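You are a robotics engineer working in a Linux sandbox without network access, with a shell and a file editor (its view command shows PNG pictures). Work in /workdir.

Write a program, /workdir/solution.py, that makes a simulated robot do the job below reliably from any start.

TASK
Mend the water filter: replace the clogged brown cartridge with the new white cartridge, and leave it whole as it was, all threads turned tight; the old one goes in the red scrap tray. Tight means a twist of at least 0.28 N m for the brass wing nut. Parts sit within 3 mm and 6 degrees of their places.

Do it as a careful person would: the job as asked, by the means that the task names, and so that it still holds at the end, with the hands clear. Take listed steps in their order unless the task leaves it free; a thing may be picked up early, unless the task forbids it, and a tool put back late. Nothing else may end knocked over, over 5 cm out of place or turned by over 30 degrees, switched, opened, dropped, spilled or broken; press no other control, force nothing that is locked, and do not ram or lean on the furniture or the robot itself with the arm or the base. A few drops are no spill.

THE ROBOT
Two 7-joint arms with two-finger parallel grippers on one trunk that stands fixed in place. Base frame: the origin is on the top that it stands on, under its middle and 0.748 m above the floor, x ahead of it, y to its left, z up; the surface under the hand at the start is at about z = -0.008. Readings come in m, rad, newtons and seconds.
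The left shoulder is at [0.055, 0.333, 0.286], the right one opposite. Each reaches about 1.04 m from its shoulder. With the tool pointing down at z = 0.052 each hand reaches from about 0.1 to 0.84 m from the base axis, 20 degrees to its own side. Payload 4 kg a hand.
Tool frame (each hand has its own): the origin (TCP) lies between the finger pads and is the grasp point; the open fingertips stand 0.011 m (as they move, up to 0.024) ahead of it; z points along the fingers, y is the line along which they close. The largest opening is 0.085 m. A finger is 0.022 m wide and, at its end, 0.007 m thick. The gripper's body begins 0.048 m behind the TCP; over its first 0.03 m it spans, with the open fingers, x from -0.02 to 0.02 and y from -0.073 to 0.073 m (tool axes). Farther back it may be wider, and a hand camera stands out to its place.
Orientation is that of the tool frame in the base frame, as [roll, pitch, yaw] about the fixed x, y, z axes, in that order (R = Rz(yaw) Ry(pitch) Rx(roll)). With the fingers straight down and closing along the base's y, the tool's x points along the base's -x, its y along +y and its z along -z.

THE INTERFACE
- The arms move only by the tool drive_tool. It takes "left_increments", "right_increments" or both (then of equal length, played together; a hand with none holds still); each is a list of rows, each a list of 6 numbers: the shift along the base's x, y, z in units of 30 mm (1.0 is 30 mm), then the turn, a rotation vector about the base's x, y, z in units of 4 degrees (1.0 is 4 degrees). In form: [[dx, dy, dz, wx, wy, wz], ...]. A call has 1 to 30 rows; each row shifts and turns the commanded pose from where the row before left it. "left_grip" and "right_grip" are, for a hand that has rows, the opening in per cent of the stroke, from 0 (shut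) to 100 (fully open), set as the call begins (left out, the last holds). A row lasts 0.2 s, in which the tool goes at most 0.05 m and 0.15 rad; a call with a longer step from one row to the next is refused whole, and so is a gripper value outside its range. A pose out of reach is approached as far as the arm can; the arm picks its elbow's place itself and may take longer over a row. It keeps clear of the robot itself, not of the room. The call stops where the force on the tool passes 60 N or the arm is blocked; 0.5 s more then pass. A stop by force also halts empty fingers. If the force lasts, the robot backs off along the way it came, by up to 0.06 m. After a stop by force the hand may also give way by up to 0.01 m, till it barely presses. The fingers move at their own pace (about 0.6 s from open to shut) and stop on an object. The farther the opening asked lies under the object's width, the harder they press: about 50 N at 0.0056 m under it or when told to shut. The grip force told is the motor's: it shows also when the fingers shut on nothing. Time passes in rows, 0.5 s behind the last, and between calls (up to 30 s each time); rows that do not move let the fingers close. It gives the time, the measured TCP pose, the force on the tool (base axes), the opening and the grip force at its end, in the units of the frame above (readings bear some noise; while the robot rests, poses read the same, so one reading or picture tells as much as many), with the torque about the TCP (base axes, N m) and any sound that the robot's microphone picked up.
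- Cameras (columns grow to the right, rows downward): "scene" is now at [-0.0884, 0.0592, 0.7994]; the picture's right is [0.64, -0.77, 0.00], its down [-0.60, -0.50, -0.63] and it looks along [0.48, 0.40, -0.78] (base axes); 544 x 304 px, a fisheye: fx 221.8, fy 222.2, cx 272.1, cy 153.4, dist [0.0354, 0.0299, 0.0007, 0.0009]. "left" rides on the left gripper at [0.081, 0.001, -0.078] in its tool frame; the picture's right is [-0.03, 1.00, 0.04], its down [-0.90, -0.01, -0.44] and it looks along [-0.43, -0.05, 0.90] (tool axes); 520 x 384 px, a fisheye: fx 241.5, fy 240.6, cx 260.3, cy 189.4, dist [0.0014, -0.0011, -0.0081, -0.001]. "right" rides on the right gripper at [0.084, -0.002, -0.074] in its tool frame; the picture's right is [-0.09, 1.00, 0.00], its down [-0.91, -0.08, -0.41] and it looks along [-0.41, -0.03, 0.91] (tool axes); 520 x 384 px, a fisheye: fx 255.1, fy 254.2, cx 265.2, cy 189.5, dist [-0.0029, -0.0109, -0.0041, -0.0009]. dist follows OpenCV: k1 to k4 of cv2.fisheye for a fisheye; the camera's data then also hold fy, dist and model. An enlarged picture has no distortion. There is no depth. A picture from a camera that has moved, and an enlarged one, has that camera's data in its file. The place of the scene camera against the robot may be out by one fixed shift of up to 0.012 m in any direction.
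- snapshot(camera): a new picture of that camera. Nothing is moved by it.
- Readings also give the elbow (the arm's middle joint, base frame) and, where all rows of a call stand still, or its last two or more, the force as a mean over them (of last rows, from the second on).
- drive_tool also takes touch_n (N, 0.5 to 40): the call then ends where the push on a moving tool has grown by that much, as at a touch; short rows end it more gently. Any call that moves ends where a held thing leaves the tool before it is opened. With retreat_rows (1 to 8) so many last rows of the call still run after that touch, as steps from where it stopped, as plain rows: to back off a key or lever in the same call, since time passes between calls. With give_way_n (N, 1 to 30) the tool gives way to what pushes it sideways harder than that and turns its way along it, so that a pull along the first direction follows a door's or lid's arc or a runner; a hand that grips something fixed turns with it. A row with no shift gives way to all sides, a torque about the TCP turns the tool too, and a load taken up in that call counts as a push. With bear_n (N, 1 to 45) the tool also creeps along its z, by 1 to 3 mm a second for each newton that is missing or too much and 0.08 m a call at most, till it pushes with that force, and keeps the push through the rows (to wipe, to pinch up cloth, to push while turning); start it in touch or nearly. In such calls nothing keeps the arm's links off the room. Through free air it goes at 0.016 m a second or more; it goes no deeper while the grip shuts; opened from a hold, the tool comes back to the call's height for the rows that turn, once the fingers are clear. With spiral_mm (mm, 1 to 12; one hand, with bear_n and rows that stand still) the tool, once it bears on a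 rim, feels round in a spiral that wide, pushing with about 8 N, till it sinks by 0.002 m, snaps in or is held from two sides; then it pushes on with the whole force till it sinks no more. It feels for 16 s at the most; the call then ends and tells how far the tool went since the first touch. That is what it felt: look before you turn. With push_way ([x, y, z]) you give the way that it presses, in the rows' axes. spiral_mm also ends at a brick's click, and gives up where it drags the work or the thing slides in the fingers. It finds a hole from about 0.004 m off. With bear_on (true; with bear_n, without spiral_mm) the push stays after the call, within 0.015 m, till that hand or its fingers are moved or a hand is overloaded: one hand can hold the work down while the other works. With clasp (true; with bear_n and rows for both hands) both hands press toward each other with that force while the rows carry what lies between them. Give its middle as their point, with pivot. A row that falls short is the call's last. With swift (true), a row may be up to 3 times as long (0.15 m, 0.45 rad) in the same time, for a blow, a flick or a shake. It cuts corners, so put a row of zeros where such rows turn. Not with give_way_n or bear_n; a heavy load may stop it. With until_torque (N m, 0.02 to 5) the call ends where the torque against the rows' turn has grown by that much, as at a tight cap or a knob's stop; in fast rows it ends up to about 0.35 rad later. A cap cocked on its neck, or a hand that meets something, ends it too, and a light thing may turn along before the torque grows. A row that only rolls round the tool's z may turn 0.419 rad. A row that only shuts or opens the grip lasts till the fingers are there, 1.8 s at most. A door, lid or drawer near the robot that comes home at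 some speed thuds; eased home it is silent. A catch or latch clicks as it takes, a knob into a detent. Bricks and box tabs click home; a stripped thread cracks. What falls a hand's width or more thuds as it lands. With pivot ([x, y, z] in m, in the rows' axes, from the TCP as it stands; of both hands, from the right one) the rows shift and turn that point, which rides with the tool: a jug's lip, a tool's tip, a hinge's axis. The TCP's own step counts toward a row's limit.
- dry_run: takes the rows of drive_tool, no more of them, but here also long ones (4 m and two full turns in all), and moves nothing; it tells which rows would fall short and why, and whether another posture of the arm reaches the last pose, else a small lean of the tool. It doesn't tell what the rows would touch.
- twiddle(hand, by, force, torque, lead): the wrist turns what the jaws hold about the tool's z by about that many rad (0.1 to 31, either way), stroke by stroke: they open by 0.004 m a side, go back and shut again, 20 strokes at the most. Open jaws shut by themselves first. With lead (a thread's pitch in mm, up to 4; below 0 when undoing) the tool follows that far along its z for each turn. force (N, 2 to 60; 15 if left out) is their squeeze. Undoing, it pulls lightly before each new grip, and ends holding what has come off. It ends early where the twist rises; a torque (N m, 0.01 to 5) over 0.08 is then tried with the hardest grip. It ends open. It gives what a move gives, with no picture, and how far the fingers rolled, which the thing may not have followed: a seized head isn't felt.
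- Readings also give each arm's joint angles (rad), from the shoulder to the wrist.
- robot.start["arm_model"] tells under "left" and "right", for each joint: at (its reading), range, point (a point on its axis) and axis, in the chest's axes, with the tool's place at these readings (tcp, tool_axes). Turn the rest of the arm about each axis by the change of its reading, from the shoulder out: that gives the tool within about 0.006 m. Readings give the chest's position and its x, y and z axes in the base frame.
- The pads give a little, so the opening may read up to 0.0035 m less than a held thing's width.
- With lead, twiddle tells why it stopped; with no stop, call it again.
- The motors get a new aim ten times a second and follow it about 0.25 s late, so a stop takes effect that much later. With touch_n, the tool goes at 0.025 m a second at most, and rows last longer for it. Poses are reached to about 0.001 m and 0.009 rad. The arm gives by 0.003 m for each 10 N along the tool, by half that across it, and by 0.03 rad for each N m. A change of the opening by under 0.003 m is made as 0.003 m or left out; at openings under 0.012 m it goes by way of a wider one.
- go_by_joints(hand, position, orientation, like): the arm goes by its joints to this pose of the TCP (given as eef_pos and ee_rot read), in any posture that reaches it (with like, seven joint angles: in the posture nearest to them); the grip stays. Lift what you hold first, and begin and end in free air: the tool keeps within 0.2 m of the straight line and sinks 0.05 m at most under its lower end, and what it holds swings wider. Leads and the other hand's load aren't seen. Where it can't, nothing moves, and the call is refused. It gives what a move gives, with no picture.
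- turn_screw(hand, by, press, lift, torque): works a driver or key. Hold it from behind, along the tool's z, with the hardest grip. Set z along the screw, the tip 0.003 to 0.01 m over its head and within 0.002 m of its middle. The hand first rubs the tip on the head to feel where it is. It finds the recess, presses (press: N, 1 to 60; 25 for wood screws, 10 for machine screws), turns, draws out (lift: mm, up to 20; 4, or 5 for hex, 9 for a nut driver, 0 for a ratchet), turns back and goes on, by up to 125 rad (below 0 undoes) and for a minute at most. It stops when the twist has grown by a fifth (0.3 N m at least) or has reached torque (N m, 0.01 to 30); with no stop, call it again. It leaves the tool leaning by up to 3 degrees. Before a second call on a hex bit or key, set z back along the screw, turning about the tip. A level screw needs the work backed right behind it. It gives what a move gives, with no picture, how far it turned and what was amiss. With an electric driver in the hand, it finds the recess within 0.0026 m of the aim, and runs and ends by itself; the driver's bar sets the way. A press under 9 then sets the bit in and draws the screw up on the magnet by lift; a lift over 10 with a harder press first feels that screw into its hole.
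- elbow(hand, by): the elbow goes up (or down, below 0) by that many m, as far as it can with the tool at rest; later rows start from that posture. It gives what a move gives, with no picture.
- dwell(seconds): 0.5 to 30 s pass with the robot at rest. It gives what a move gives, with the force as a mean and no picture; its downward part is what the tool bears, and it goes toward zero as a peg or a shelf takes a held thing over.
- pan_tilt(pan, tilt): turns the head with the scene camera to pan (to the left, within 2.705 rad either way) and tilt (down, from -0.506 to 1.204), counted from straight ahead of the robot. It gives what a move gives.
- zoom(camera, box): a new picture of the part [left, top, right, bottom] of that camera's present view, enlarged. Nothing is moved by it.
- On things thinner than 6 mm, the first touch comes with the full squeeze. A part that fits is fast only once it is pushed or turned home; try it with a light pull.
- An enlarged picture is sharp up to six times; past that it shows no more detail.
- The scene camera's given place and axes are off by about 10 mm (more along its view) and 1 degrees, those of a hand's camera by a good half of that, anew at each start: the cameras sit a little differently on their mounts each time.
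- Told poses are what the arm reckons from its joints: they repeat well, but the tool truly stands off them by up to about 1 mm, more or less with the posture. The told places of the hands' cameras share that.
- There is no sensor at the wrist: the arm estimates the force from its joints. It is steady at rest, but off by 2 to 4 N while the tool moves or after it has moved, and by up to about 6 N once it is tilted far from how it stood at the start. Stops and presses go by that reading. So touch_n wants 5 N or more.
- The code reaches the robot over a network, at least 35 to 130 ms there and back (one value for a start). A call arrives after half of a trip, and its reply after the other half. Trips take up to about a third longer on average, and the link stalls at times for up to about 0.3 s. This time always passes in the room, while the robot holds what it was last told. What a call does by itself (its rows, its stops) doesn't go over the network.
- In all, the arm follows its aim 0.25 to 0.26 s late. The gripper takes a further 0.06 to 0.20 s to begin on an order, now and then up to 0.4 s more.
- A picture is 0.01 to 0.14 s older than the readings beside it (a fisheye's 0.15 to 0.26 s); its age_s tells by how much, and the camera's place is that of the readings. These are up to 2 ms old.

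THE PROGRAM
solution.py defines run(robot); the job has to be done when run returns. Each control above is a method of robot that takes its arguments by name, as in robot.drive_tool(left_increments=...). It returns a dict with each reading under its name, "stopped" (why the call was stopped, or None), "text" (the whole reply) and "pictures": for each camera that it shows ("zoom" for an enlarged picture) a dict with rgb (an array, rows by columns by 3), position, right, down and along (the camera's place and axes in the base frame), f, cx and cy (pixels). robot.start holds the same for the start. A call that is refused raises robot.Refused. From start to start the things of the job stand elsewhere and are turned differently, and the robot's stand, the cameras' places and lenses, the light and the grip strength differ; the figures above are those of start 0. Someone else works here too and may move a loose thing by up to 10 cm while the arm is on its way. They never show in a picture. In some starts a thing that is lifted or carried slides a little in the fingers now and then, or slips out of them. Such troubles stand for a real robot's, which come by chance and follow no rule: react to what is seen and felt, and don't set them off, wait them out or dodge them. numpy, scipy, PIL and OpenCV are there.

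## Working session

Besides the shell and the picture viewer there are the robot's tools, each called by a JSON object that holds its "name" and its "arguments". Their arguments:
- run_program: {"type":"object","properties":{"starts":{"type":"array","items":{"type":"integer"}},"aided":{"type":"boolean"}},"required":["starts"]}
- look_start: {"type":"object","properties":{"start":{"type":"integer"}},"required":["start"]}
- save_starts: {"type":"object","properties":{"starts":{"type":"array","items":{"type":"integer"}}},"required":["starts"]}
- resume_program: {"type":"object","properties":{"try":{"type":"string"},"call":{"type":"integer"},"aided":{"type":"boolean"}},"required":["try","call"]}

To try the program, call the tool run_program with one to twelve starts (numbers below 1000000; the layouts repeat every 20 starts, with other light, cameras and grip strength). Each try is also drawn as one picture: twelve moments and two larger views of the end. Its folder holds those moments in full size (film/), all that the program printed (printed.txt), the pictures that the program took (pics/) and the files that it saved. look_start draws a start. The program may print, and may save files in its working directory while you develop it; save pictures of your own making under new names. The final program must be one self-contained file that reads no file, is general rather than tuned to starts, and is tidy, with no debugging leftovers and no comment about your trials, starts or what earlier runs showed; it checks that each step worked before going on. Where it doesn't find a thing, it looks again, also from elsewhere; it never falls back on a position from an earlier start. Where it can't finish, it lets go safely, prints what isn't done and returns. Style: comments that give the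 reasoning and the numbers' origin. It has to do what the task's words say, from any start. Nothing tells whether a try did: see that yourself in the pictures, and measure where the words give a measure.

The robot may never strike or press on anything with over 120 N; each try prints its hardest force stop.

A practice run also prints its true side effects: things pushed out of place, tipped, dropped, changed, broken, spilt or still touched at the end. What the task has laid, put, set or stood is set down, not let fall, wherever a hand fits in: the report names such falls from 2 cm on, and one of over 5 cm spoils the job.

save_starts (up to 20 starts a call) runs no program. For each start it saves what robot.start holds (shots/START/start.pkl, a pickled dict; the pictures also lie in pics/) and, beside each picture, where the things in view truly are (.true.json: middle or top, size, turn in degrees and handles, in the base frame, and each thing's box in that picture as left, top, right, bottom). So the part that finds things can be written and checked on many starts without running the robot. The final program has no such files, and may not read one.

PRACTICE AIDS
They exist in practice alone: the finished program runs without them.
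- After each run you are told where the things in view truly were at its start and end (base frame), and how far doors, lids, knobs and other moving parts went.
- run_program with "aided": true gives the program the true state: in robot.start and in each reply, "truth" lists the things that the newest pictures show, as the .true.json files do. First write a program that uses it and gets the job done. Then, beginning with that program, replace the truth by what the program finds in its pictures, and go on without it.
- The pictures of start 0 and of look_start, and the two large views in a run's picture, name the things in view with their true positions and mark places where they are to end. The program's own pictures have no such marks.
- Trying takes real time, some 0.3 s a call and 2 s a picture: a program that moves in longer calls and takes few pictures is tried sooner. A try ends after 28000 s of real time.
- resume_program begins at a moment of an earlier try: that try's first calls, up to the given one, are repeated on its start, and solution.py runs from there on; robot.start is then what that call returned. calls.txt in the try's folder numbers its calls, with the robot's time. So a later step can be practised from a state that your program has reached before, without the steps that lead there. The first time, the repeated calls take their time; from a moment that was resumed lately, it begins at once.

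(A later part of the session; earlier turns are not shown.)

```bash
cd /workdir && cat src/p4_scene.py; sed -n 278,356p src/p5_job.py
```

```text
# ---------------------------------------------------------------- what stands where

FILTER, TABLE, TRAY, IN_HAND, ASTRAY = "on the filter", "on the table", "in the tray", "in the hand", "astray"
ROD_TOP = 0.193  # above the table, at size 1
WALL_TOP = 0.28  # the leaflet's ridge at its highest; all unknown things are taken to be as high
LOW = 0.045  # the tray's rim and the filter's pipes are lower, and only the fingers get down to them
SURE = 0.6  # share of a part's edges that must be found in a wide view; on other things they reach about 0.5
LIKELY = 0.5  # the same where the part is expected, or has to agree with two views

# A place to hold a fallen part by: its height and width in mm. `along` bounds the cosine between the fingers
# and the part's axis, so that the hand doesn't come through the part; `rolls` are the hand's turns about that axis.
Waist = namedtuple("Waist", "height girth along rolls", defaults=((-1, 1), (0,)))
ROLLS = 0, 0.3, -0.3  # worth 9 cm of reach; the lower finger still misses the table beside a cartridge


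def orientations(attitudes, step):
    """For pairs of a tilt and a turn about the own axis: orientations tilted to all sides, `step` rad apart."""
    return [turn(yaw * UP) @ turn([tilt, 0, 0]) @ turn(spin * UP) for tilt, spin in attitudes
            for yaw in np.arange(0, 2 * math.pi, step / max(math.sin(tilt), 0.001))]


class Part:
    """A loose part. Lengths are given in mm at size 1, heights from its foot.

    grip: the width where it is held; floor: what the fingertips must stay above;
    seat: its foot above the table when fitted; entry: where the rod's tip has to find its hole;
    leans: the hand's leans that suit it, and waists: the places to hold it by when it lies, each the best first;
    falls: the ways it can lie, as tilt and turn about its own axis, in degrees;
    rocks_back: a tilt at which its middle is still well inside the edge that it then stands on."""

    def __init__(self, name, shape, place, leans, waists, falls, rocks_back, **lengths):
        self.name, self.shape, self.place, self.pose, self.lengths = name, shape, place, None, lengths
        self.leans, self.waists, self.falls, self.rocks_back = leans, waists, falls, rocks_back

    def size(self, name):
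        """One of its lengths, in m and at its true size."""
        return self.lengths[name] / 1000 * self.pose.scale

    def middle(self, pose=None):
        return (pose or self.pose).to_base(self.lengths["height"] / 2000 * UP)

    @property
    def top(self):
        return self.pose.p[2] + self.shape.extent(self.pose, UP)

    def bottom(self, pose=None):
        return (pose or self.pose).p[2] - self.shape.extent(pose or self.pose, -UP)

    @property
    def radius(self):
        """Round its middle, seen from above."""
        return math.hypot(self.size("radius"), self.size("height") / 2 * math.sin(self.pose.tilt))

    @property
    def diagonal(self):
        return math.hypot(self.size("height"), 2 * self.size("radius"))

    @property
    def fallen(self):
        return self.pose.tilt > 0.5

    @property
    def grip_height(self):
        """The TCP's height over the foot when it is held upright, with the fingertips 2 mm clear."""
        return self.size("floor") + 0.002 + fingertip(self.size("grip"))

    def resting(self, place, orientation):
        """Its pose when it rests that way with its middle over a place."""
        pose = self.pose._replace(p=np.zeros(3), R=orientation)
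        return pose.shifted(place + at(-self.middle(pose), -self.bottom(pose)))

    def stand(self):
        """Take it as having come to stand flat where it is."""
        self.pose = self.resting(at(self.middle(), self.bottom()), turn(self.pose.yaw * UP))

    def turned_over(self, pose):
        """That pose with the ends swapped."""
        return Pose(2 * self.middle(pose) - pose.p, pose.R * [1, -1, -1], pose.scale)

    def readings(self):
        """The poses that look like its own, the most upright first: a cartridge's ends are alike."""
        poses = [self.pose] + [self.turned_over(self.pose)] * (self.shape is CARTRIDGE)
        return sorted(poses, key=lambda pose: pose.tilt)

    def ways_to_rest(self):
        """Upright, and lying turned all round in steps that move its ends by 6 mm: a fit finds its way from 3 mm."""
        return orientations(np.radians([(0, 0), *self.falls]), 0.012 / self.diagonal)

    def standing_lean(self, axis):
        """The lean at which a hand leaves it standing if its axis lies this way in the tool's frame, or None."""
        lean = float(np.clip(lean_of(axis), *LEANS))
        return lean if pointing(0, lean)[2] @ axis > math.cos(self.rocks_back) else None


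def best(findings):
    """Of pairs of a pose and the share of its edges that were found."""
    return max(findings, key=lambda finding: finding[1], default=(None, 0.0))


def ranked(findings, least=0.0):
    """The poses of such pairs that reach a share, the best first."""
    return [pose for pose, share in sorted(findings, key=lambda finding: -finding[1]) if share > least]


def recognise(shape, guess, view, span, freedom=slack(0.005, 0.002), count=5):
    """Fits of a shape at the likeliest places near the guess, each with the share of its edges found."""
    # A standing nut is found by its hub, and its wings are then tried all round.
    by_hub = shape is NUT and guess.tilt < 0.5
    turnable = slack(0, yaw=0.15 * (shape is NUT or math.sin(guess.tilt) > 0.5))
    findings = []
    for pose in candidates(HUB if by_hub else shape, guess, view, span, count):
        if by_hub:
            pose, _ = fit(HUB, pose, [view], freedom, (3, 2))
            pose, _ = best(fit(NUT, pose._replace(R=pose.R @ turn(yaw * UP)), [view], turnable, (3,))
                           for yaw in np.radians(range(-90, 90, 10)))
        findings.append(fit(shape, pose, [view], freedom + turnable, (4, 2.5, 1.5, 1.5)))
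    return findings


def tumbled(part, middle, views):
    """The poses, any way up and near a point, in which the part best matches the views.

    All poses are first scored on a grid, in pictures so coarse that the steps of that grid don't matter."""
    span = part.diagonal / 5
    steps = np.linspace(-span, span, 17)
    shifts = np.stack(np.meshgrid(steps, steps, steps), axis=-1).reshape(len(steps), -1, 3)
    coarse = [view.reduced(middle, span / 16) for view in views]
    angles = range(0, 181, 10)
    attitudes = [(0, angle) for angle in angles] + part.falls if part.shape is NUT else [(angle, 0) for angle in angles]
    scored = []
    for orientation in orientations(np.radians(attitudes), math.radians(10)):
        pose = part.pose._replace(R=orientation)
        pose = pose.shifted(middle - part.middle(pose))
        score = sum(likeness(part.shape, pose, view, shifts) for view in coarse)
        scored.append((pose.shifted(shifts.reshape(-1, 3)[score.argmax()]), score.max()))
    for pose in ranked(scored)[:16]:
        for pictures in (coarse, views):
            pose, _ = fit(part.shape, pose, pictures, slack(0.01, 0.01, 0.15, 0.15))
        yield pose


def agreement(shape, pose, views):
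    """The share of the edges found in the poorer view. Views from afar disagree by a
    millimetre or two, so each may shift the shape by that much."""
    return min(fit(shape, pose, [view], slack(0.001, 0.001, 0.03, 0.03))[1] for view in views)


def colour_at(points, pose, view):
    """The median colour at points in a part's own frame."""
    return np.median(sample(view.rgb, view.project(pose.to_base([points]))), axis=(0, 1))


def is_brown(pose, view):
    """Whether a cartridge's side is: for its green it then has 1.3 times the table's red, else 1.1 at the most."""
    side = 0.026 * heading(bearing(pose.to_own(view.eye)))
    pleat = colour_at(np.linspace(at(side, 0.02), at(side, 0.07), 9), pose, view)
    red, green, _ = pleat / np.median(view.rgb + 1, axis=(0, 1))
    return red > 1.18 * green


def is_grain(shape, pose, view):
    """Whether what seems a lying dome is only lines in the wood: there is no blue where its knob would be."""
    red, _, blue = colour_at([at(0.01 * heading(angle), 0.128) for angle in range(6)], pose, view)
    return shape is DOME and pose.tilt > 0.5 and blue <= red


class Scene:
    """What is known of the parts, the filter's base, the tray and the room between them."""

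    def __init__(self, shoulders):
        # The rod stands 56 mm out of a cartridge and the palm is 48 mm behind the TCP,
        # so a hand has to lean for a good hold on one.
        cartridge = dict(leans=(0.6, 0.8), falls=[(90, 0)], rocks_back=0.2, waists=[Waist(65, 54, (-1, -0.1), ROLLS)],
                         height=92, radius=27, grip=54, floor=55, seat=45, entry=0)
        self.old = Part("old cartridge", CARTRIDGE, FILTER, **cartridge)
        self.new = Part("new cartridge", CARTRIDGE, TABLE, **cartridge)
        self.cap = Part("cap", CAP, FILTER, leans=(0, 0.35), falls=[(130, 0), (180, 0)], rocks_back=1.26,
                        waists=[Waist(10, 44)], height=24, radius=22, grip=24, floor=12, seat=129, entry=0)
        # The dome's body barely goes between the fingers; it is for when the knob lies out of reach.
        self.dome = Part("dome", DOME, FILTER, leans=(0, 0.3), falls=[(90, 0)], rocks_back=0.2,
                         waists=[Waist(132, 34, (-1, -0.1), ROLLS), Waist(55, 81, (-0.2, 0.2))],
                         height=135, radius=41, grip=34, floor=117, seat=45, entry=113)
        self.nut = Part("wing nut", NUT, FILTER, leans=(0,), falls=[(90, 20), (90, -20), (123, 0)], rocks_back=0.5,
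                        waists=[Waist(16, 37)], height=22, radius=19, grip=16.5, floor=0, seat=180, entry=0)
        self.parts = [self.nut, self.dome, self.cap, self.old, self.new]
        self.shoulders = shoulders
        self.base = None  # the filter's axis at the table's height, with its size factor
        self.tray = None  # corners of its rim
        self.bare = self.walls = None  # places on the table that are free; borders of what else stands there
        self.sides = None  # of the table's outline: an outward normal and an offset for each

    @property
    def table(self):
        return self.base.p[2]

    @property
    def rod_top(self):
        return self.table + ROD_TOP * self.base.scale

    @property
    def tray_floor(self):
        """The middle of it; the tray is 4 mm thick."""
        return at(self.tray.mean(axis=0), self.table + 0.004)

    def seat(self, part):
        return self.base._replace(p=self.base.to_base(part.lengths["seat"] / 1000 * UP))

    def in_tray(self, part):
        """Whether all of the part is inside the tray's rim."""
        to_sides = (self.tray + np.roll(self.tray, 1, axis=0)) / 2 - self.tray.mean(axis=0)
        return all((part.pose.p - self.tray_floor) @ way + part.shape.extent(part.pose, way) < way @ way
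                   for way in to_sides)

    def map_table(self, view):
        """From the head's view: whatever is neither table nor a known thing counts as a wall."""
        plan = Plan(view, AHEAD, 0.75)
        bare = plan.bare()
        self.bare = plan.places[::4, ::4][bare[::4, ::4]]
        self.sides = ConvexHull(np.vstack([self.bare, self.shoulders, AHEAD])[:, :2]).equations
        # Place, radius and top of the filter's plate and stack, the mast's foot, the arms, the tray and the cartridge.
        # Each covers the cells that it hides from the head.
        known = [(self.base.p, 0.11, 0.04), (self.base.p, 0.07, 0.2), (np.zeros(3), 0.1, 0.0)]
        known += [(shoulder, 0.1, 0.4) for shoulder in self.shoulders]
        if self.tray is not None:
            known.append((self.tray_floor, 0.125, 0.0))
        if self.new.pose:
            known.append((self.new.pose.p, 0.05, 0.1))
        for place, radius, top in known:
            for height in np.linspace(0, top, 8):
                bare |= apart(plan.places + (view.eye - plan.places) * height / view.eye[2], place) < radius
        other = cv2.morphologyEx((~bare).astype(np.uint8), cv2.MORPH_OPEN, np.ones((9, 9)))
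        border = np.vstack([c[::4, 0] for c in cv2.findContours(other, cv2.RETR_LIST, cv2.CHAIN_APPROX_NONE)[0]])
        self.walls = plan.places[border[:, 1], border[:, 0]]

    def inset(self, point):
        """How far a point is inside the table's edge, behind which the room's wall may stand."""
        return -(self.sides @ at(point, 1)).max()

    def posts(self, arm, skip=None):
        """All that this arm must keep clear of, as upright cylinders: x, y, radius, top.

        `skip` is the part that it goes for, or FILTER for all that is on the rod."""
        # The filter's plate with its pipes, its bowl, the head's mast, the arm's own base and the other arm.
        posts = [(self.base.p, 0.085, 0.04), (self.base.p, 0.05, 0.06), ((-0.01, 0.0), 0.06, 1.0)]
        posts += [(place, 0.05, 0.35) if place is arm.shoulder else (place, 0.065, 1.0) for place in self.shoulders]
        posts += [(place, 0.005, WALL_TOP) for place in self.walls]
        if skip != FILTER:
            posts.append((self.base.p, 0.005, self.rod_top))
        posts += [(part.middle(), part.radius, part.top) for part in self.parts
                  if part.pose and part is not skip and part.place not in (IN_HAND, ASTRAY, skip)]
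        if self.tray is not None:
            posts += [(a + share * (b - a), 0.02, 0.035) for a, b in zip(self.tray, np.roll(self.tray, 1, axis=0))
                      for share in (0, 0.25, 0.5, 0.75)]
        return np.array([(*place[:2], radius, top) for place, radius, top in posts])

    def room(self, places, arm, skip=None):
        """How far places on the table are from everything else; low things may come 4 cm nearer."""
        posts = self.posts(arm, skip)
        room = (apart(places[..., None, :], posts) - posts[:, 2] + 0.04 * (posts[:, 3] < LOW)).min(axis=-1)
        return room * (apart(places, self.tray_floor) > 0.12)

    def parking_spots(self, arm, room):
        """Bare places near the filter, in easy reach, with so much room all round.
        Each comes with the length by which it falls short of that.

        From 37 to 55 cm off its shoulder a hand can turn and lean most freely."""
        awkward = np.maximum(np.abs(apart(self.bare, arm.shoulder) - 0.46) - 0.09, 0)
        awkward += self.bare[:, 0] < 0.15  # there the arm would meet the head's mast
        flaws = np.maximum(room - self.room(self.bare, arm), 0) + awkward + 0.1 * apart(self.bare, self.base.p)
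        for _ in range(16):
            spot = self.bare[np.argmin(flaws)]
            yield at(spot, self.table), flaws.min()
            flaws[apart(self.bare, spot) < 0.06] = 2.0

    def lookouts(self, first):
        """Places to look at in a search: the given one, then more and more of the table round it.

        A view takes in 13 cm to each side. Beyond 48 cm from the filter the room's wall
        may be near, so there the hands keep 10 cm inside the table's edge."""
        inside = np.array([apart(self.walls, place).min() > 0.1 for place in self.bare])
        places = self.bare[inside | (apart(self.bare, self.base.p) < 0.48)]
        place = first
        while True:
            yield at(place, self.table)
            places = places[apart(places, place) > 0.14]
            if not len(places):
                return
            place = places[np.argmin(apart(places, first))]

    def sightings(self, part, view, place, ways, least):
        """Poses within 13 cm of a place at which the part seems to rest, the likeliest first.

        The filter and the part's twin have edges like its own, so their places are left out."""
        taken = [self.base.p] + [other.middle() for other in self.parts
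                                 if other.shape is part.shape and other is not part]
        findings = [finding for way in ways
                    for finding in recognise(part.shape, part.resting(place, way), view, 0.13, count=3)]
        for pose in ranked(findings, least):
            middle = part.middle(pose)
            if view.shows(middle) and apart(taken, middle).min() > 0.045 and not is_grain(part.shape, pose, view):
                taken.append(middle)
                yield part.resting(at(middle, place[2]), pose.R)

    def on_rod(self, part, pose):
        """Whether the rod runs through the part, which may hang askew on it."""
        return apart(part.middle(pose), self.base.p) < 0.6 * part.size("radius") and math.sin(pose.tilt) < 0.5

    def locate(self, part, guess, views):
        """The part's pose from two views round a guess, or None if it is not there.

        The views tell its height only to about 5 mm, so the guess is kept unless another pose fits clearly better.
        From afar the cap's two sides look alike, so it is guessed both ways up."""
        guesses = [guess] + [part.turned_over(guess)] * (part is self.cap)
        poses = [fit(part.shape, pose, views, slack(0.01, 0.001, yaw=0.15))[0] for pose in guesses]
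        findings = [(pose, agreement(part.shape, pose, views) + 0.08) for pose in poses]
        for pose in tumbled(part, part.middle(guess), views):
            # Off the rod, it is borne by the table or something low.
            if self.on_rod(part, pose) or -0.012 < part.bottom(pose) - self.table < 0.03:
                sunk = max(self.table - part.bottom(pose), 0)
                findings.append((pose.shifted(sunk * UP), agreement(part.shape, pose, views)))
        pose, share = best((pose, share) for pose, share in findings
                           if not all(is_grain(part.shape, pose, view) for view in views))
        return pose if share > LIKELY else None

    def spot(self, part, view):
        """Look for a standing part round its last place. Tells whether it is there, and notes where."""
        sightings = self.sightings(part, view, at(part.middle(), self.table), [np.eye(3)], SURE)
        pose = min(sightings, key=lambda seen: apart(seen.p, part.pose.p) > 0.015, default=None)
        part.pose = pose or part.pose
        return pose is not None

    def update(self, view, skip=None):
        """Someone may have moved things by up to 10 cm: look for all that should be in this view.
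        Tells whether any has moved."""
        shown = {part: part.pose.p for part in self.parts
                 if part.place == TABLE and part is not skip and apart(part.pose.p, view.eye) < 0.3}
        return any([self.spot(part, view) and apart(part.pose.p, before) > 0.015 for part, before in shown.items()])


        view = self.arm.look(at(part.middle(), part.top), part.radius + 0.025)
        freedom = slack(0.005, 0.003, 0.05 * (part.pose.tilt > 0.001))
        pose, share = best(recognise(part.shape, part.pose, view, 0.015, freedom))
        if share < LIKELY:
            raise Mishap(f"the {part.name} is not where it should be")
        if part.shape is CAP and best(recognise(CAP, part.turned_over(pose), view, 0.015, freedom))[1] > share:
            raise Mishap("the cap is the other way up")
        part.pose = pose

    def check_hold(self):
        """Measure how the part sits in the hand: between flat pads it can slide, and swivel about the tool's y.

        If it isn't found near its last pose, it may have slid as far as its top edge, where it can also cock."""
        arm, (part, held, _) = self.arm, self.hold
        part.pose = arm.tool.carry(held)
        view = arm.look_at_hand(at(part.middle(), part.top), part.radius + 0.025, Pose(np.zeros(3)))
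        pads, overlap = Pose(0.015 * UP), part.size("height") - part.size("floor")
        for slide, swivel, cock, least in ((0.01, 0.4, 0, LIKELY), (overlap, 0.8, 0.05, SURE)):
            freedom = np.array([0.003, 0.0005 + cock * overlap, 0.003, cock, 0.1, 0.3 * (part is self.scene.nut)])
            guesses = [pads._replace(R=turn([0, angle, 0])).carry(pads.relate(held.shifted(-length * held.R[:, 2])))
                       for angle in np.arange(-swivel, swivel + 0.01, 0.08) for length in np.arange(0, slide, 0.004)]
            pose, share = best(fit(part.shape, guess, [view], freedom, (12, 8, 5, 3, 2, 1.5)) for guess in guesses)
            if share > least:
                self.hold = self.hold._replace(pose=pose)
                return True
        return False

    # ------------------------------------------------------------ taking

    def grasp(self, part, stances):
        """Come down over the part, correct the stance by a close look, close the fingers on it and lift it.

        After that look, 7 mm on each side is play enough, and lets the fingers in beside other things."""
        stance = self.travel(stances)
        if stance is None:
            raise Mishap(f"no hand gets to the {part.name}")
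        self.tried.append(stance)
        arm, before, rescue = self.arm, part.pose, stance.girth is not None
        width = stance.girth if rescue else part.size("grip")
        arm.grip(width + PLAY)
        if arm.lower(part.top + 0.035):
            raise Mishap(f"something is in the way to the {part.name}")
        self.sight(part)
        pose = Pose(part.pose.to_base(before.to_own(stance.pose.p)),
                    turn(turn_between(before.R, part.pose.R) * UP) @ stance.pose.R)
        arm.move(pose._replace(p=at(pose.p, arm.aim.p[2])))
        arm.grip(width + 0.014)
        if arm.lower(pose.p[2] + 0.3 * width * rescue):
            raise Mishap(f"something is in the way to the {part.name}")
        # From there the fingers feel their way: they may meet the table beside a thin part, or a thick one's sides.
        if rescue and arm.lower(pose.p[2], 6, 0.002):
            arm.move(arm.aim.shifted(0.0015 * UP))
        self.close_on(part, width, rescue)
        if not rescue:  # a rescue may leave the part lying, and must then not be repeated
            self.tried.clear()
        held = max((arm.aim.relate(reading) for reading in part.readings()), key=lambda pose: pose.tilt)
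        self.hold = Hold(part, squared(held), arm.width)
        if part is self.scene.nut and part.place == FILTER:
            self.unscrew()
        part.place = IN_HAND
        arm.move(arm.aim.shifted(0.03 * UP), 0.005)

    def close_on(self, part, width, rescue=False):
        """The pads give by up to 3.5 mm; in a rescue, the part may also turn its narrow side to them."""
        self.arm.grip(0)
        if not (0.002 if rescue else width - 0.0035) < self.arm.width < width + 0.003:
            raise Mishap(f"the fingers did not close on the {part.name} as they should")

    def standing_stances(self, part, goal):
        """For picking up a standing part with an arm and a lean that suit both its place and its goal.

        The nut is taken by its hub, between the wings; the other parts are round and are taken from any side."""
        scene, stances = self.scene, []
        axis = part.pose.R[:, 2]
        point, tilt = part.pose.p + part.grip_height * axis, turn(np.cross(UP, axis))
        for arm in self.arms:
            for rank, lean in enumerate(part.leans):
                poses = [Pose(point, tilt @ pose.R) for pose in arm.all_round(point, lean)]
                extra = 2 * rank + (arm is not self.arm)
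```

{"name": "run_program", "arguments": {"starts": [240,241,242,243,244,245,246,247,248,249]}}

```text
start 240: the program ran to its end; ended at 698 s after 384 calls; force stops 0; side effects: none; picture: runs/038_start240/film.png
truly, at the start (base frame, m): white cartridge middle [0.13, 0.24, 0.037], turned 86.0 degrees; black sealing cap middle [0.37, 0.236, 0.131], turned -146.0 degrees; clear filter dome middle [0.37, 0.236, 0.103], turned -146.0 degrees; brass wing nut middle [0.37, 0.236, 0.18], turned -146.0 degrees; clogged brown cartridge middle [0.37, 0.236, 0.082], turned -146.0 degrees; bore scrap top [0.589, 0.36, -0.004], turned -140.0 degrees; leaflet middle [0.498, -0.083, 0.119], turned -162.0 degrees
truly, at the end (base frame, m): white cartridge middle [0.37, 0.236, 0.082], turned 87.0 degrees; black sealing cap middle [0.37, 0.236, 0.131], turned 149.0 degrees; clear filter dome middle [0.37, 0.236, 0.103], turned -146.0 degrees; brass wing nut middle [0.37, 0.236, 0.18], turned 155.0 degrees; clogged brown cartridge middle [0.589, 0.362, 0.041], turned -125.0 degrees; bore scrap top [0.589, 0.36, -0.004], turned -140.0 degrees
The filter is mended, and the old cartridge is in the tray.

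start 241: the program ran to its end; ended at 687 s after 401 calls; force stops 0; side effects: none; picture: runs/038_start241/film.png
truly, at the start (base frame, m): white cartridge middle [0.292, -0.2, 0.037], turned -159.0 degrees; black sealing cap middle [0.299, -0.041, 0.131], turned -91.0 degrees; clear filter dome middle [0.299, -0.041, 0.102], turned -91.0 degrees; brass wing nut middle [0.299, -0.041, 0.18], turned -91.0 degrees; clogged brown cartridge middle [0.299, -0.041, 0.081], turned -91.0 degrees; bore scrap top [0.297, 0.209, -0.004], turned -87.0 degrees; red scrap tray middle [0.297, 0.209, 0.007], turned -87.0 degrees; leaflet middle [0.579, -0.007, 0.124], turned -105.0 degrees
truly, at the end (base frame, m): white cartridge middle [0.3, -0.041, 0.081], turned 176.0 degrees; black sealing cap middle [0.3, -0.041, 0.131], turned -90.0 degrees; clear filter dome middle [0.3, -0.041, 0.102], turned -91.0 degrees; brass wing nut middle [0.299, -0.041, 0.18], turned 7.0 degrees; clogged brown cartridge middle [0.297, 0.209, 0.041], turned 17.0 degrees; bore scrap top [0.297, 0.211, -0.004], turned -87.0 degrees
The filter is mended, and the old cartridge is in the tray.

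start 242: the program ran to its end; ended at 713 s after 397 calls; force stops 0; side effects: none; picture: runs/038_start242/film.png
truly, at the start (base frame, m): white cartridge middle [0.285, -0.23, 0.039], turned -70.0 degrees; black sealing cap middle [0.289, -0.019, 0.14], turned -87.0 degrees; clear filter dome middle [0.289, -0.019, 0.11], turned -87.0 degrees; brass wing nut middle [0.289, -0.019, 0.195], turned -61.0 degrees; clogged brown cartridge middle [0.289, -0.019, 0.087], turned -87.0 degrees; bore scrap top [0.292, 0.235, -0.006], turned -80.0 degrees; leaflet middle [0.504, 0.001, 0.127], turned -95.0 degrees; red scrap tray middle [0.292, 0.235, 0.006], turned -80.0 degrees
truly, at the end (base frame, m): white cartridge middle [0.289, -0.019, 0.087], turned 44.0 degrees; black sealing cap middle [0.29, -0.019, 0.14], turned -85.0 degrees; clear filter dome middle [0.289, -0.019, 0.11], turned -87.0 degrees; brass wing nut middle [0.289, -0.019, 0.193], turned -94.0 degrees; clogged brown cartridge middle [0.292, 0.235, 0.043], turned 29.0 degrees; bore scrap top [0.292, 0.235, -0.006], turned -80.0 degrees
The filter is mended, and the old cartridge is in the tray.

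start 243: the program ran to its end; ended at 669 s after 380 calls; force stops 0; side effects: none; picture: runs/038_start243/film.png
truly, at the start (base frame, m): white cartridge middle [0.207, -0.174, 0.041], turned 147.0 degrees; black sealing cap middle [0.322, -0.114, 0.138], turned -79.0 degrees; clear filter dome middle [0.322, -0.114, 0.109], turned -79.0 degrees; brass wing nut middle [0.322, -0.114, 0.19], turned 180.0 degrees; clogged brown cartridge middle [0.322, -0.114, 0.087], turned -79.0 degrees; bore scrap top [0.267, 0.151, -0.002], turned -82.0 degrees; leaflet middle [0.573, -0.106, 0.124], turned -76.0 degrees
truly, at the end (base frame, m): white cartridge middle [0.323, -0.114, 0.087], turned -141.0 degrees; black sealing cap middle [0.322, -0.114, 0.138], turned -82.0 degrees; clear filter dome middle [0.323, -0.113, 0.109], turned -80.0 degrees; brass wing nut middle [0.322, -0.114, 0.189], turned 19.0 degrees; clogged brown cartridge middle [0.266, 0.149, 0.045], turned 17.0 degrees; bore scrap top [0.267, 0.151, -0.002], turned -82.0 degrees
The filter is mended, and the old cartridge is in the tray.

start 244: the program ran to its end; ended at 745 s after 430 calls; force stops 0; side effects: none; picture: runs/038_start244/film.png
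truly, at the start (base frame, m): white cartridge middle [0.171, 0.064, 0.035], turned 52.0 degrees; black sealing cap middle [0.336, 0.176, 0.123], turned -138.0 degrees; clear filter dome middle [0.336, 0.176, 0.096], turned -138.0 degrees; brass wing nut middle [0.336, 0.176, 0.169], turned -138.0 degrees; clogged brown cartridge middle [0.336, 0.176, 0.077], turned -138.0 degrees; bore scrap top [0.521, 0.346, -0.003], turned -120.0 degrees; leaflet middle [0.594, -0.025, 0.131], turned -126.0 degrees
truly, at the end (base frame, m): white cartridge middle [0.337, 0.176, 0.077], turned 50.0 degrees; black sealing cap middle [0.336, 0.176, 0.123], turned -172.0 degrees; clear filter dome middle [0.336, 0.176, 0.096], turned -138.0 degrees; brass wing nut middle [0.336, 0.176, 0.169], turned 179.0 degrees; clogged brown cartridge middle [0.521, 0.344, 0.039], turned 127.0 degrees; bore scrap top [0.522, 0.347, -0.003], turned -120.0 degrees
Trying again: the cap is not where it should be
The filter is mended, and the old cartridge is in the tray.

start 245: the program ran to its end; ended at 646 s after 369 calls; force stops 0; side effects: none; picture: runs/038_start245/film.png
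truly, at the start (base frame, m): white cartridge middle [0.184, -0.228, 0.039], turned -156.0 degrees; black sealing cap middle [0.259, -0.026, 0.133], turned -101.0 degrees; clear filter dome middle [0.259, -0.026, 0.105], turned -101.0 degrees; brass wing nut middle [0.259, -0.026, 0.182], turned -101.0 degrees; clogged brown cartridge middle [0.259, -0.026, 0.084], turned -101.0 degrees; bore scrap top [0.327, 0.232, -0.002], turned -84.0 degrees; red scrap tray middle [0.327, 0.232, 0.009], turned -84.0 degrees; leaflet middle [0.564, -0.125, 0.125], turned -92.0 degrees
truly, at the end (base frame, m): white cartridge middle [0.26, -0.026, 0.084], turned -145.0 degrees; black sealing cap middle [0.26, -0.026, 0.133], turned -101.0 degrees; clear filter dome middle [0.259, -0.025, 0.105], turned -112.0 degrees; brass wing nut middle [0.259, -0.026, 0.182], turned 167.0 degrees; clogged brown cartridge middle [0.33, 0.231, 0.043], turned -116.0 degrees; bore scrap top [0.327, 0.232, -0.002], turned -84.0 degrees
The filter is mended, and the old cartridge is in the tray.

start 246: the program ran to its end; ended at 682 s after 399 calls; force stops 0; side effects: none; picture: runs/038_start246/film.png
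truly, at the start (base frame, m): white cartridge middle [0.416, 0.196, 0.04], turned -158.0 degrees; black sealing cap middle [0.503, 0.077, 0.135], turned -177.0 degrees; clear filter dome middle [0.503, 0.077, 0.106], turned -177.0 degrees; brass wing nut middle [0.503, 0.077, 0.186], turned -41.0 degrees; clogged brown cartridge middle [0.503, 0.077, 0.085], turned -177.0 degrees; bore scrap top [0.753, 0.087, -0.002], turned 165.0 degrees; leaflet middle [0.431, -0.188, 0.123], turned -167.0 degrees
truly, at the end (base frame, m): white cartridge middle [0.503, 0.077, 0.085], turned -160.0 degrees; black sealing cap middle [0.503, 0.077, 0.135], turned -178.0 degrees; clear filter dome middle [0.502, 0.077, 0.106], turned -175.0 degrees; brass wing nut middle [0.503, 0.077, 0.185], turned -54.0 degrees; clogged brown cartridge middle [0.753, 0.084, 0.044], turned -51.0 degrees; bore scrap top [0.753, 0.087, -0.002], turned 165.0 degrees
The filter is mended, and the old cartridge is in the tray.

start 247: the program ran to its end; ended at 632 s after 369 calls; force stops 0; side effects: none; picture: runs/038_start247/film.png
truly, at the start (base frame, m): white cartridge middle [0.212, -0.2, 0.045], turned -61.0 degrees; black sealing cap middle [0.238, -0.056, 0.147], turned -87.0 degrees; clear filter dome middle [0.238, -0.056, 0.116], turned -87.0 degrees; brass wing nut middle [0.238, -0.056, 0.202], turned 134.0 degrees; clogged brown cartridge middle [0.238, -0.056, 0.093], turned -87.0 degrees; bore scrap top [0.195, 0.206, 0.001], turned -74.0 degrees; leaflet middle [0.574, -0.083, 0.137], turned -90.0 degrees; red scrap tray middle [0.195, 0.206, 0.012], turned -74.0 degrees
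truly, at the end (base frame, m): white cartridge middle [0.238, -0.056, 0.093], turned -87.0 degrees; black sealing cap middle [0.238, -0.056, 0.147], turned -76.0 degrees; clear filter dome middle [0.238, -0.056, 0.116], turned -87.0 degrees; brass wing nut middle [0.238, -0.056, 0.2], turned -44.0 degrees; clogged brown cartridge middle [0.2, 0.209, 0.05], turned -46.0 degrees; bore scrap top [0.195, 0.206, 0.001], turned -74.0 degrees
The filter is mended, and the old cartridge is in the tray.

start 248: the program ran to its end; ended at 730 s after 386 calls; force stops 0; side effects: none; picture: runs/038_start248/film.png
truly, at the start (base frame, m): white cartridge middle [0.065, -0.219, 0.041], turned 16.0 degrees; black sealing cap middle [0.265, -0.088, 0.131], turned -89.0 degrees; clear filter dome middle [0.265, -0.088, 0.104], turned -89.0 degrees; brass wing nut middle [0.265, -0.088, 0.179], turned -142.0 degrees; clogged brown cartridge middle [0.265, -0.088, 0.084], turned -89.0 degrees; bore scrap top [0.243, 0.188, 0.001], turned -72.0 degrees; leaflet middle [0.535, -0.042, 0.129], turned -101.0 degrees
truly, at the end (base frame, m): white cartridge middle [0.266, -0.088, 0.084], turned 7.0 degrees; black sealing cap middle [0.266, -0.088, 0.131], turned -86.0 degrees; clear filter dome middle [0.265, -0.089, 0.104], turned -89.0 degrees; brass wing nut middle [0.265, -0.088, 0.178], turned 38.0 degrees; clogged brown cartridge middle [0.243, 0.189, 0.045], turned -46.0 degrees; bore scrap top [0.243, 0.188, 0.001], turned -72.0 degrees
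Trying again: stopped in row 15 (left hand): the held thing left the tool; the commanded pose is now the measured one
The filter is mended, and the old cartridge is in the tray.

start 249: the program ran to its end; ended at 637 s after 351 calls; force stops 0; side effects: none; picture: runs/038_start249/film.png
truly, at the start (base frame, m): white cartridge middle [0.242, -0.169, 0.041], turned -115.0 degrees; black sealing cap middle [0.22, -0.027, 0.135], turned -89.0 degrees; clear filter dome middle [0.22, -0.027, 0.107], turned -89.0 degrees; brass wing nut middle [0.22, -0.027, 0.186], turned 93.0 degrees; clogged brown cartridge middle [0.22, -0.027, 0.085], turned -89.0 degrees; bore scrap top [0.228, 0.217, -0.001], turned -105.0 degrees; leaflet middle [0.517, -0.105, 0.135], turned -92.0 degrees
truly, at the end (base frame, m): white cartridge middle [0.221, -0.027, 0.085], turned -157.0 degrees; black sealing cap middle [0.221, -0.027, 0.135], turned -88.0 degrees; clear filter dome middle [0.22, -0.027, 0.107], turned -86.0 degrees; brass wing nut middle [0.22, -0.027, 0.184], turned -31.0 degrees; clogged brown cartridge middle [0.231, 0.216, 0.045], turned -101.0 degrees; bore scrap top [0.228, 0.217, -0.001], turned -105.0 degrees
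The filter is mended, and the old cartridge is in the tray.
```

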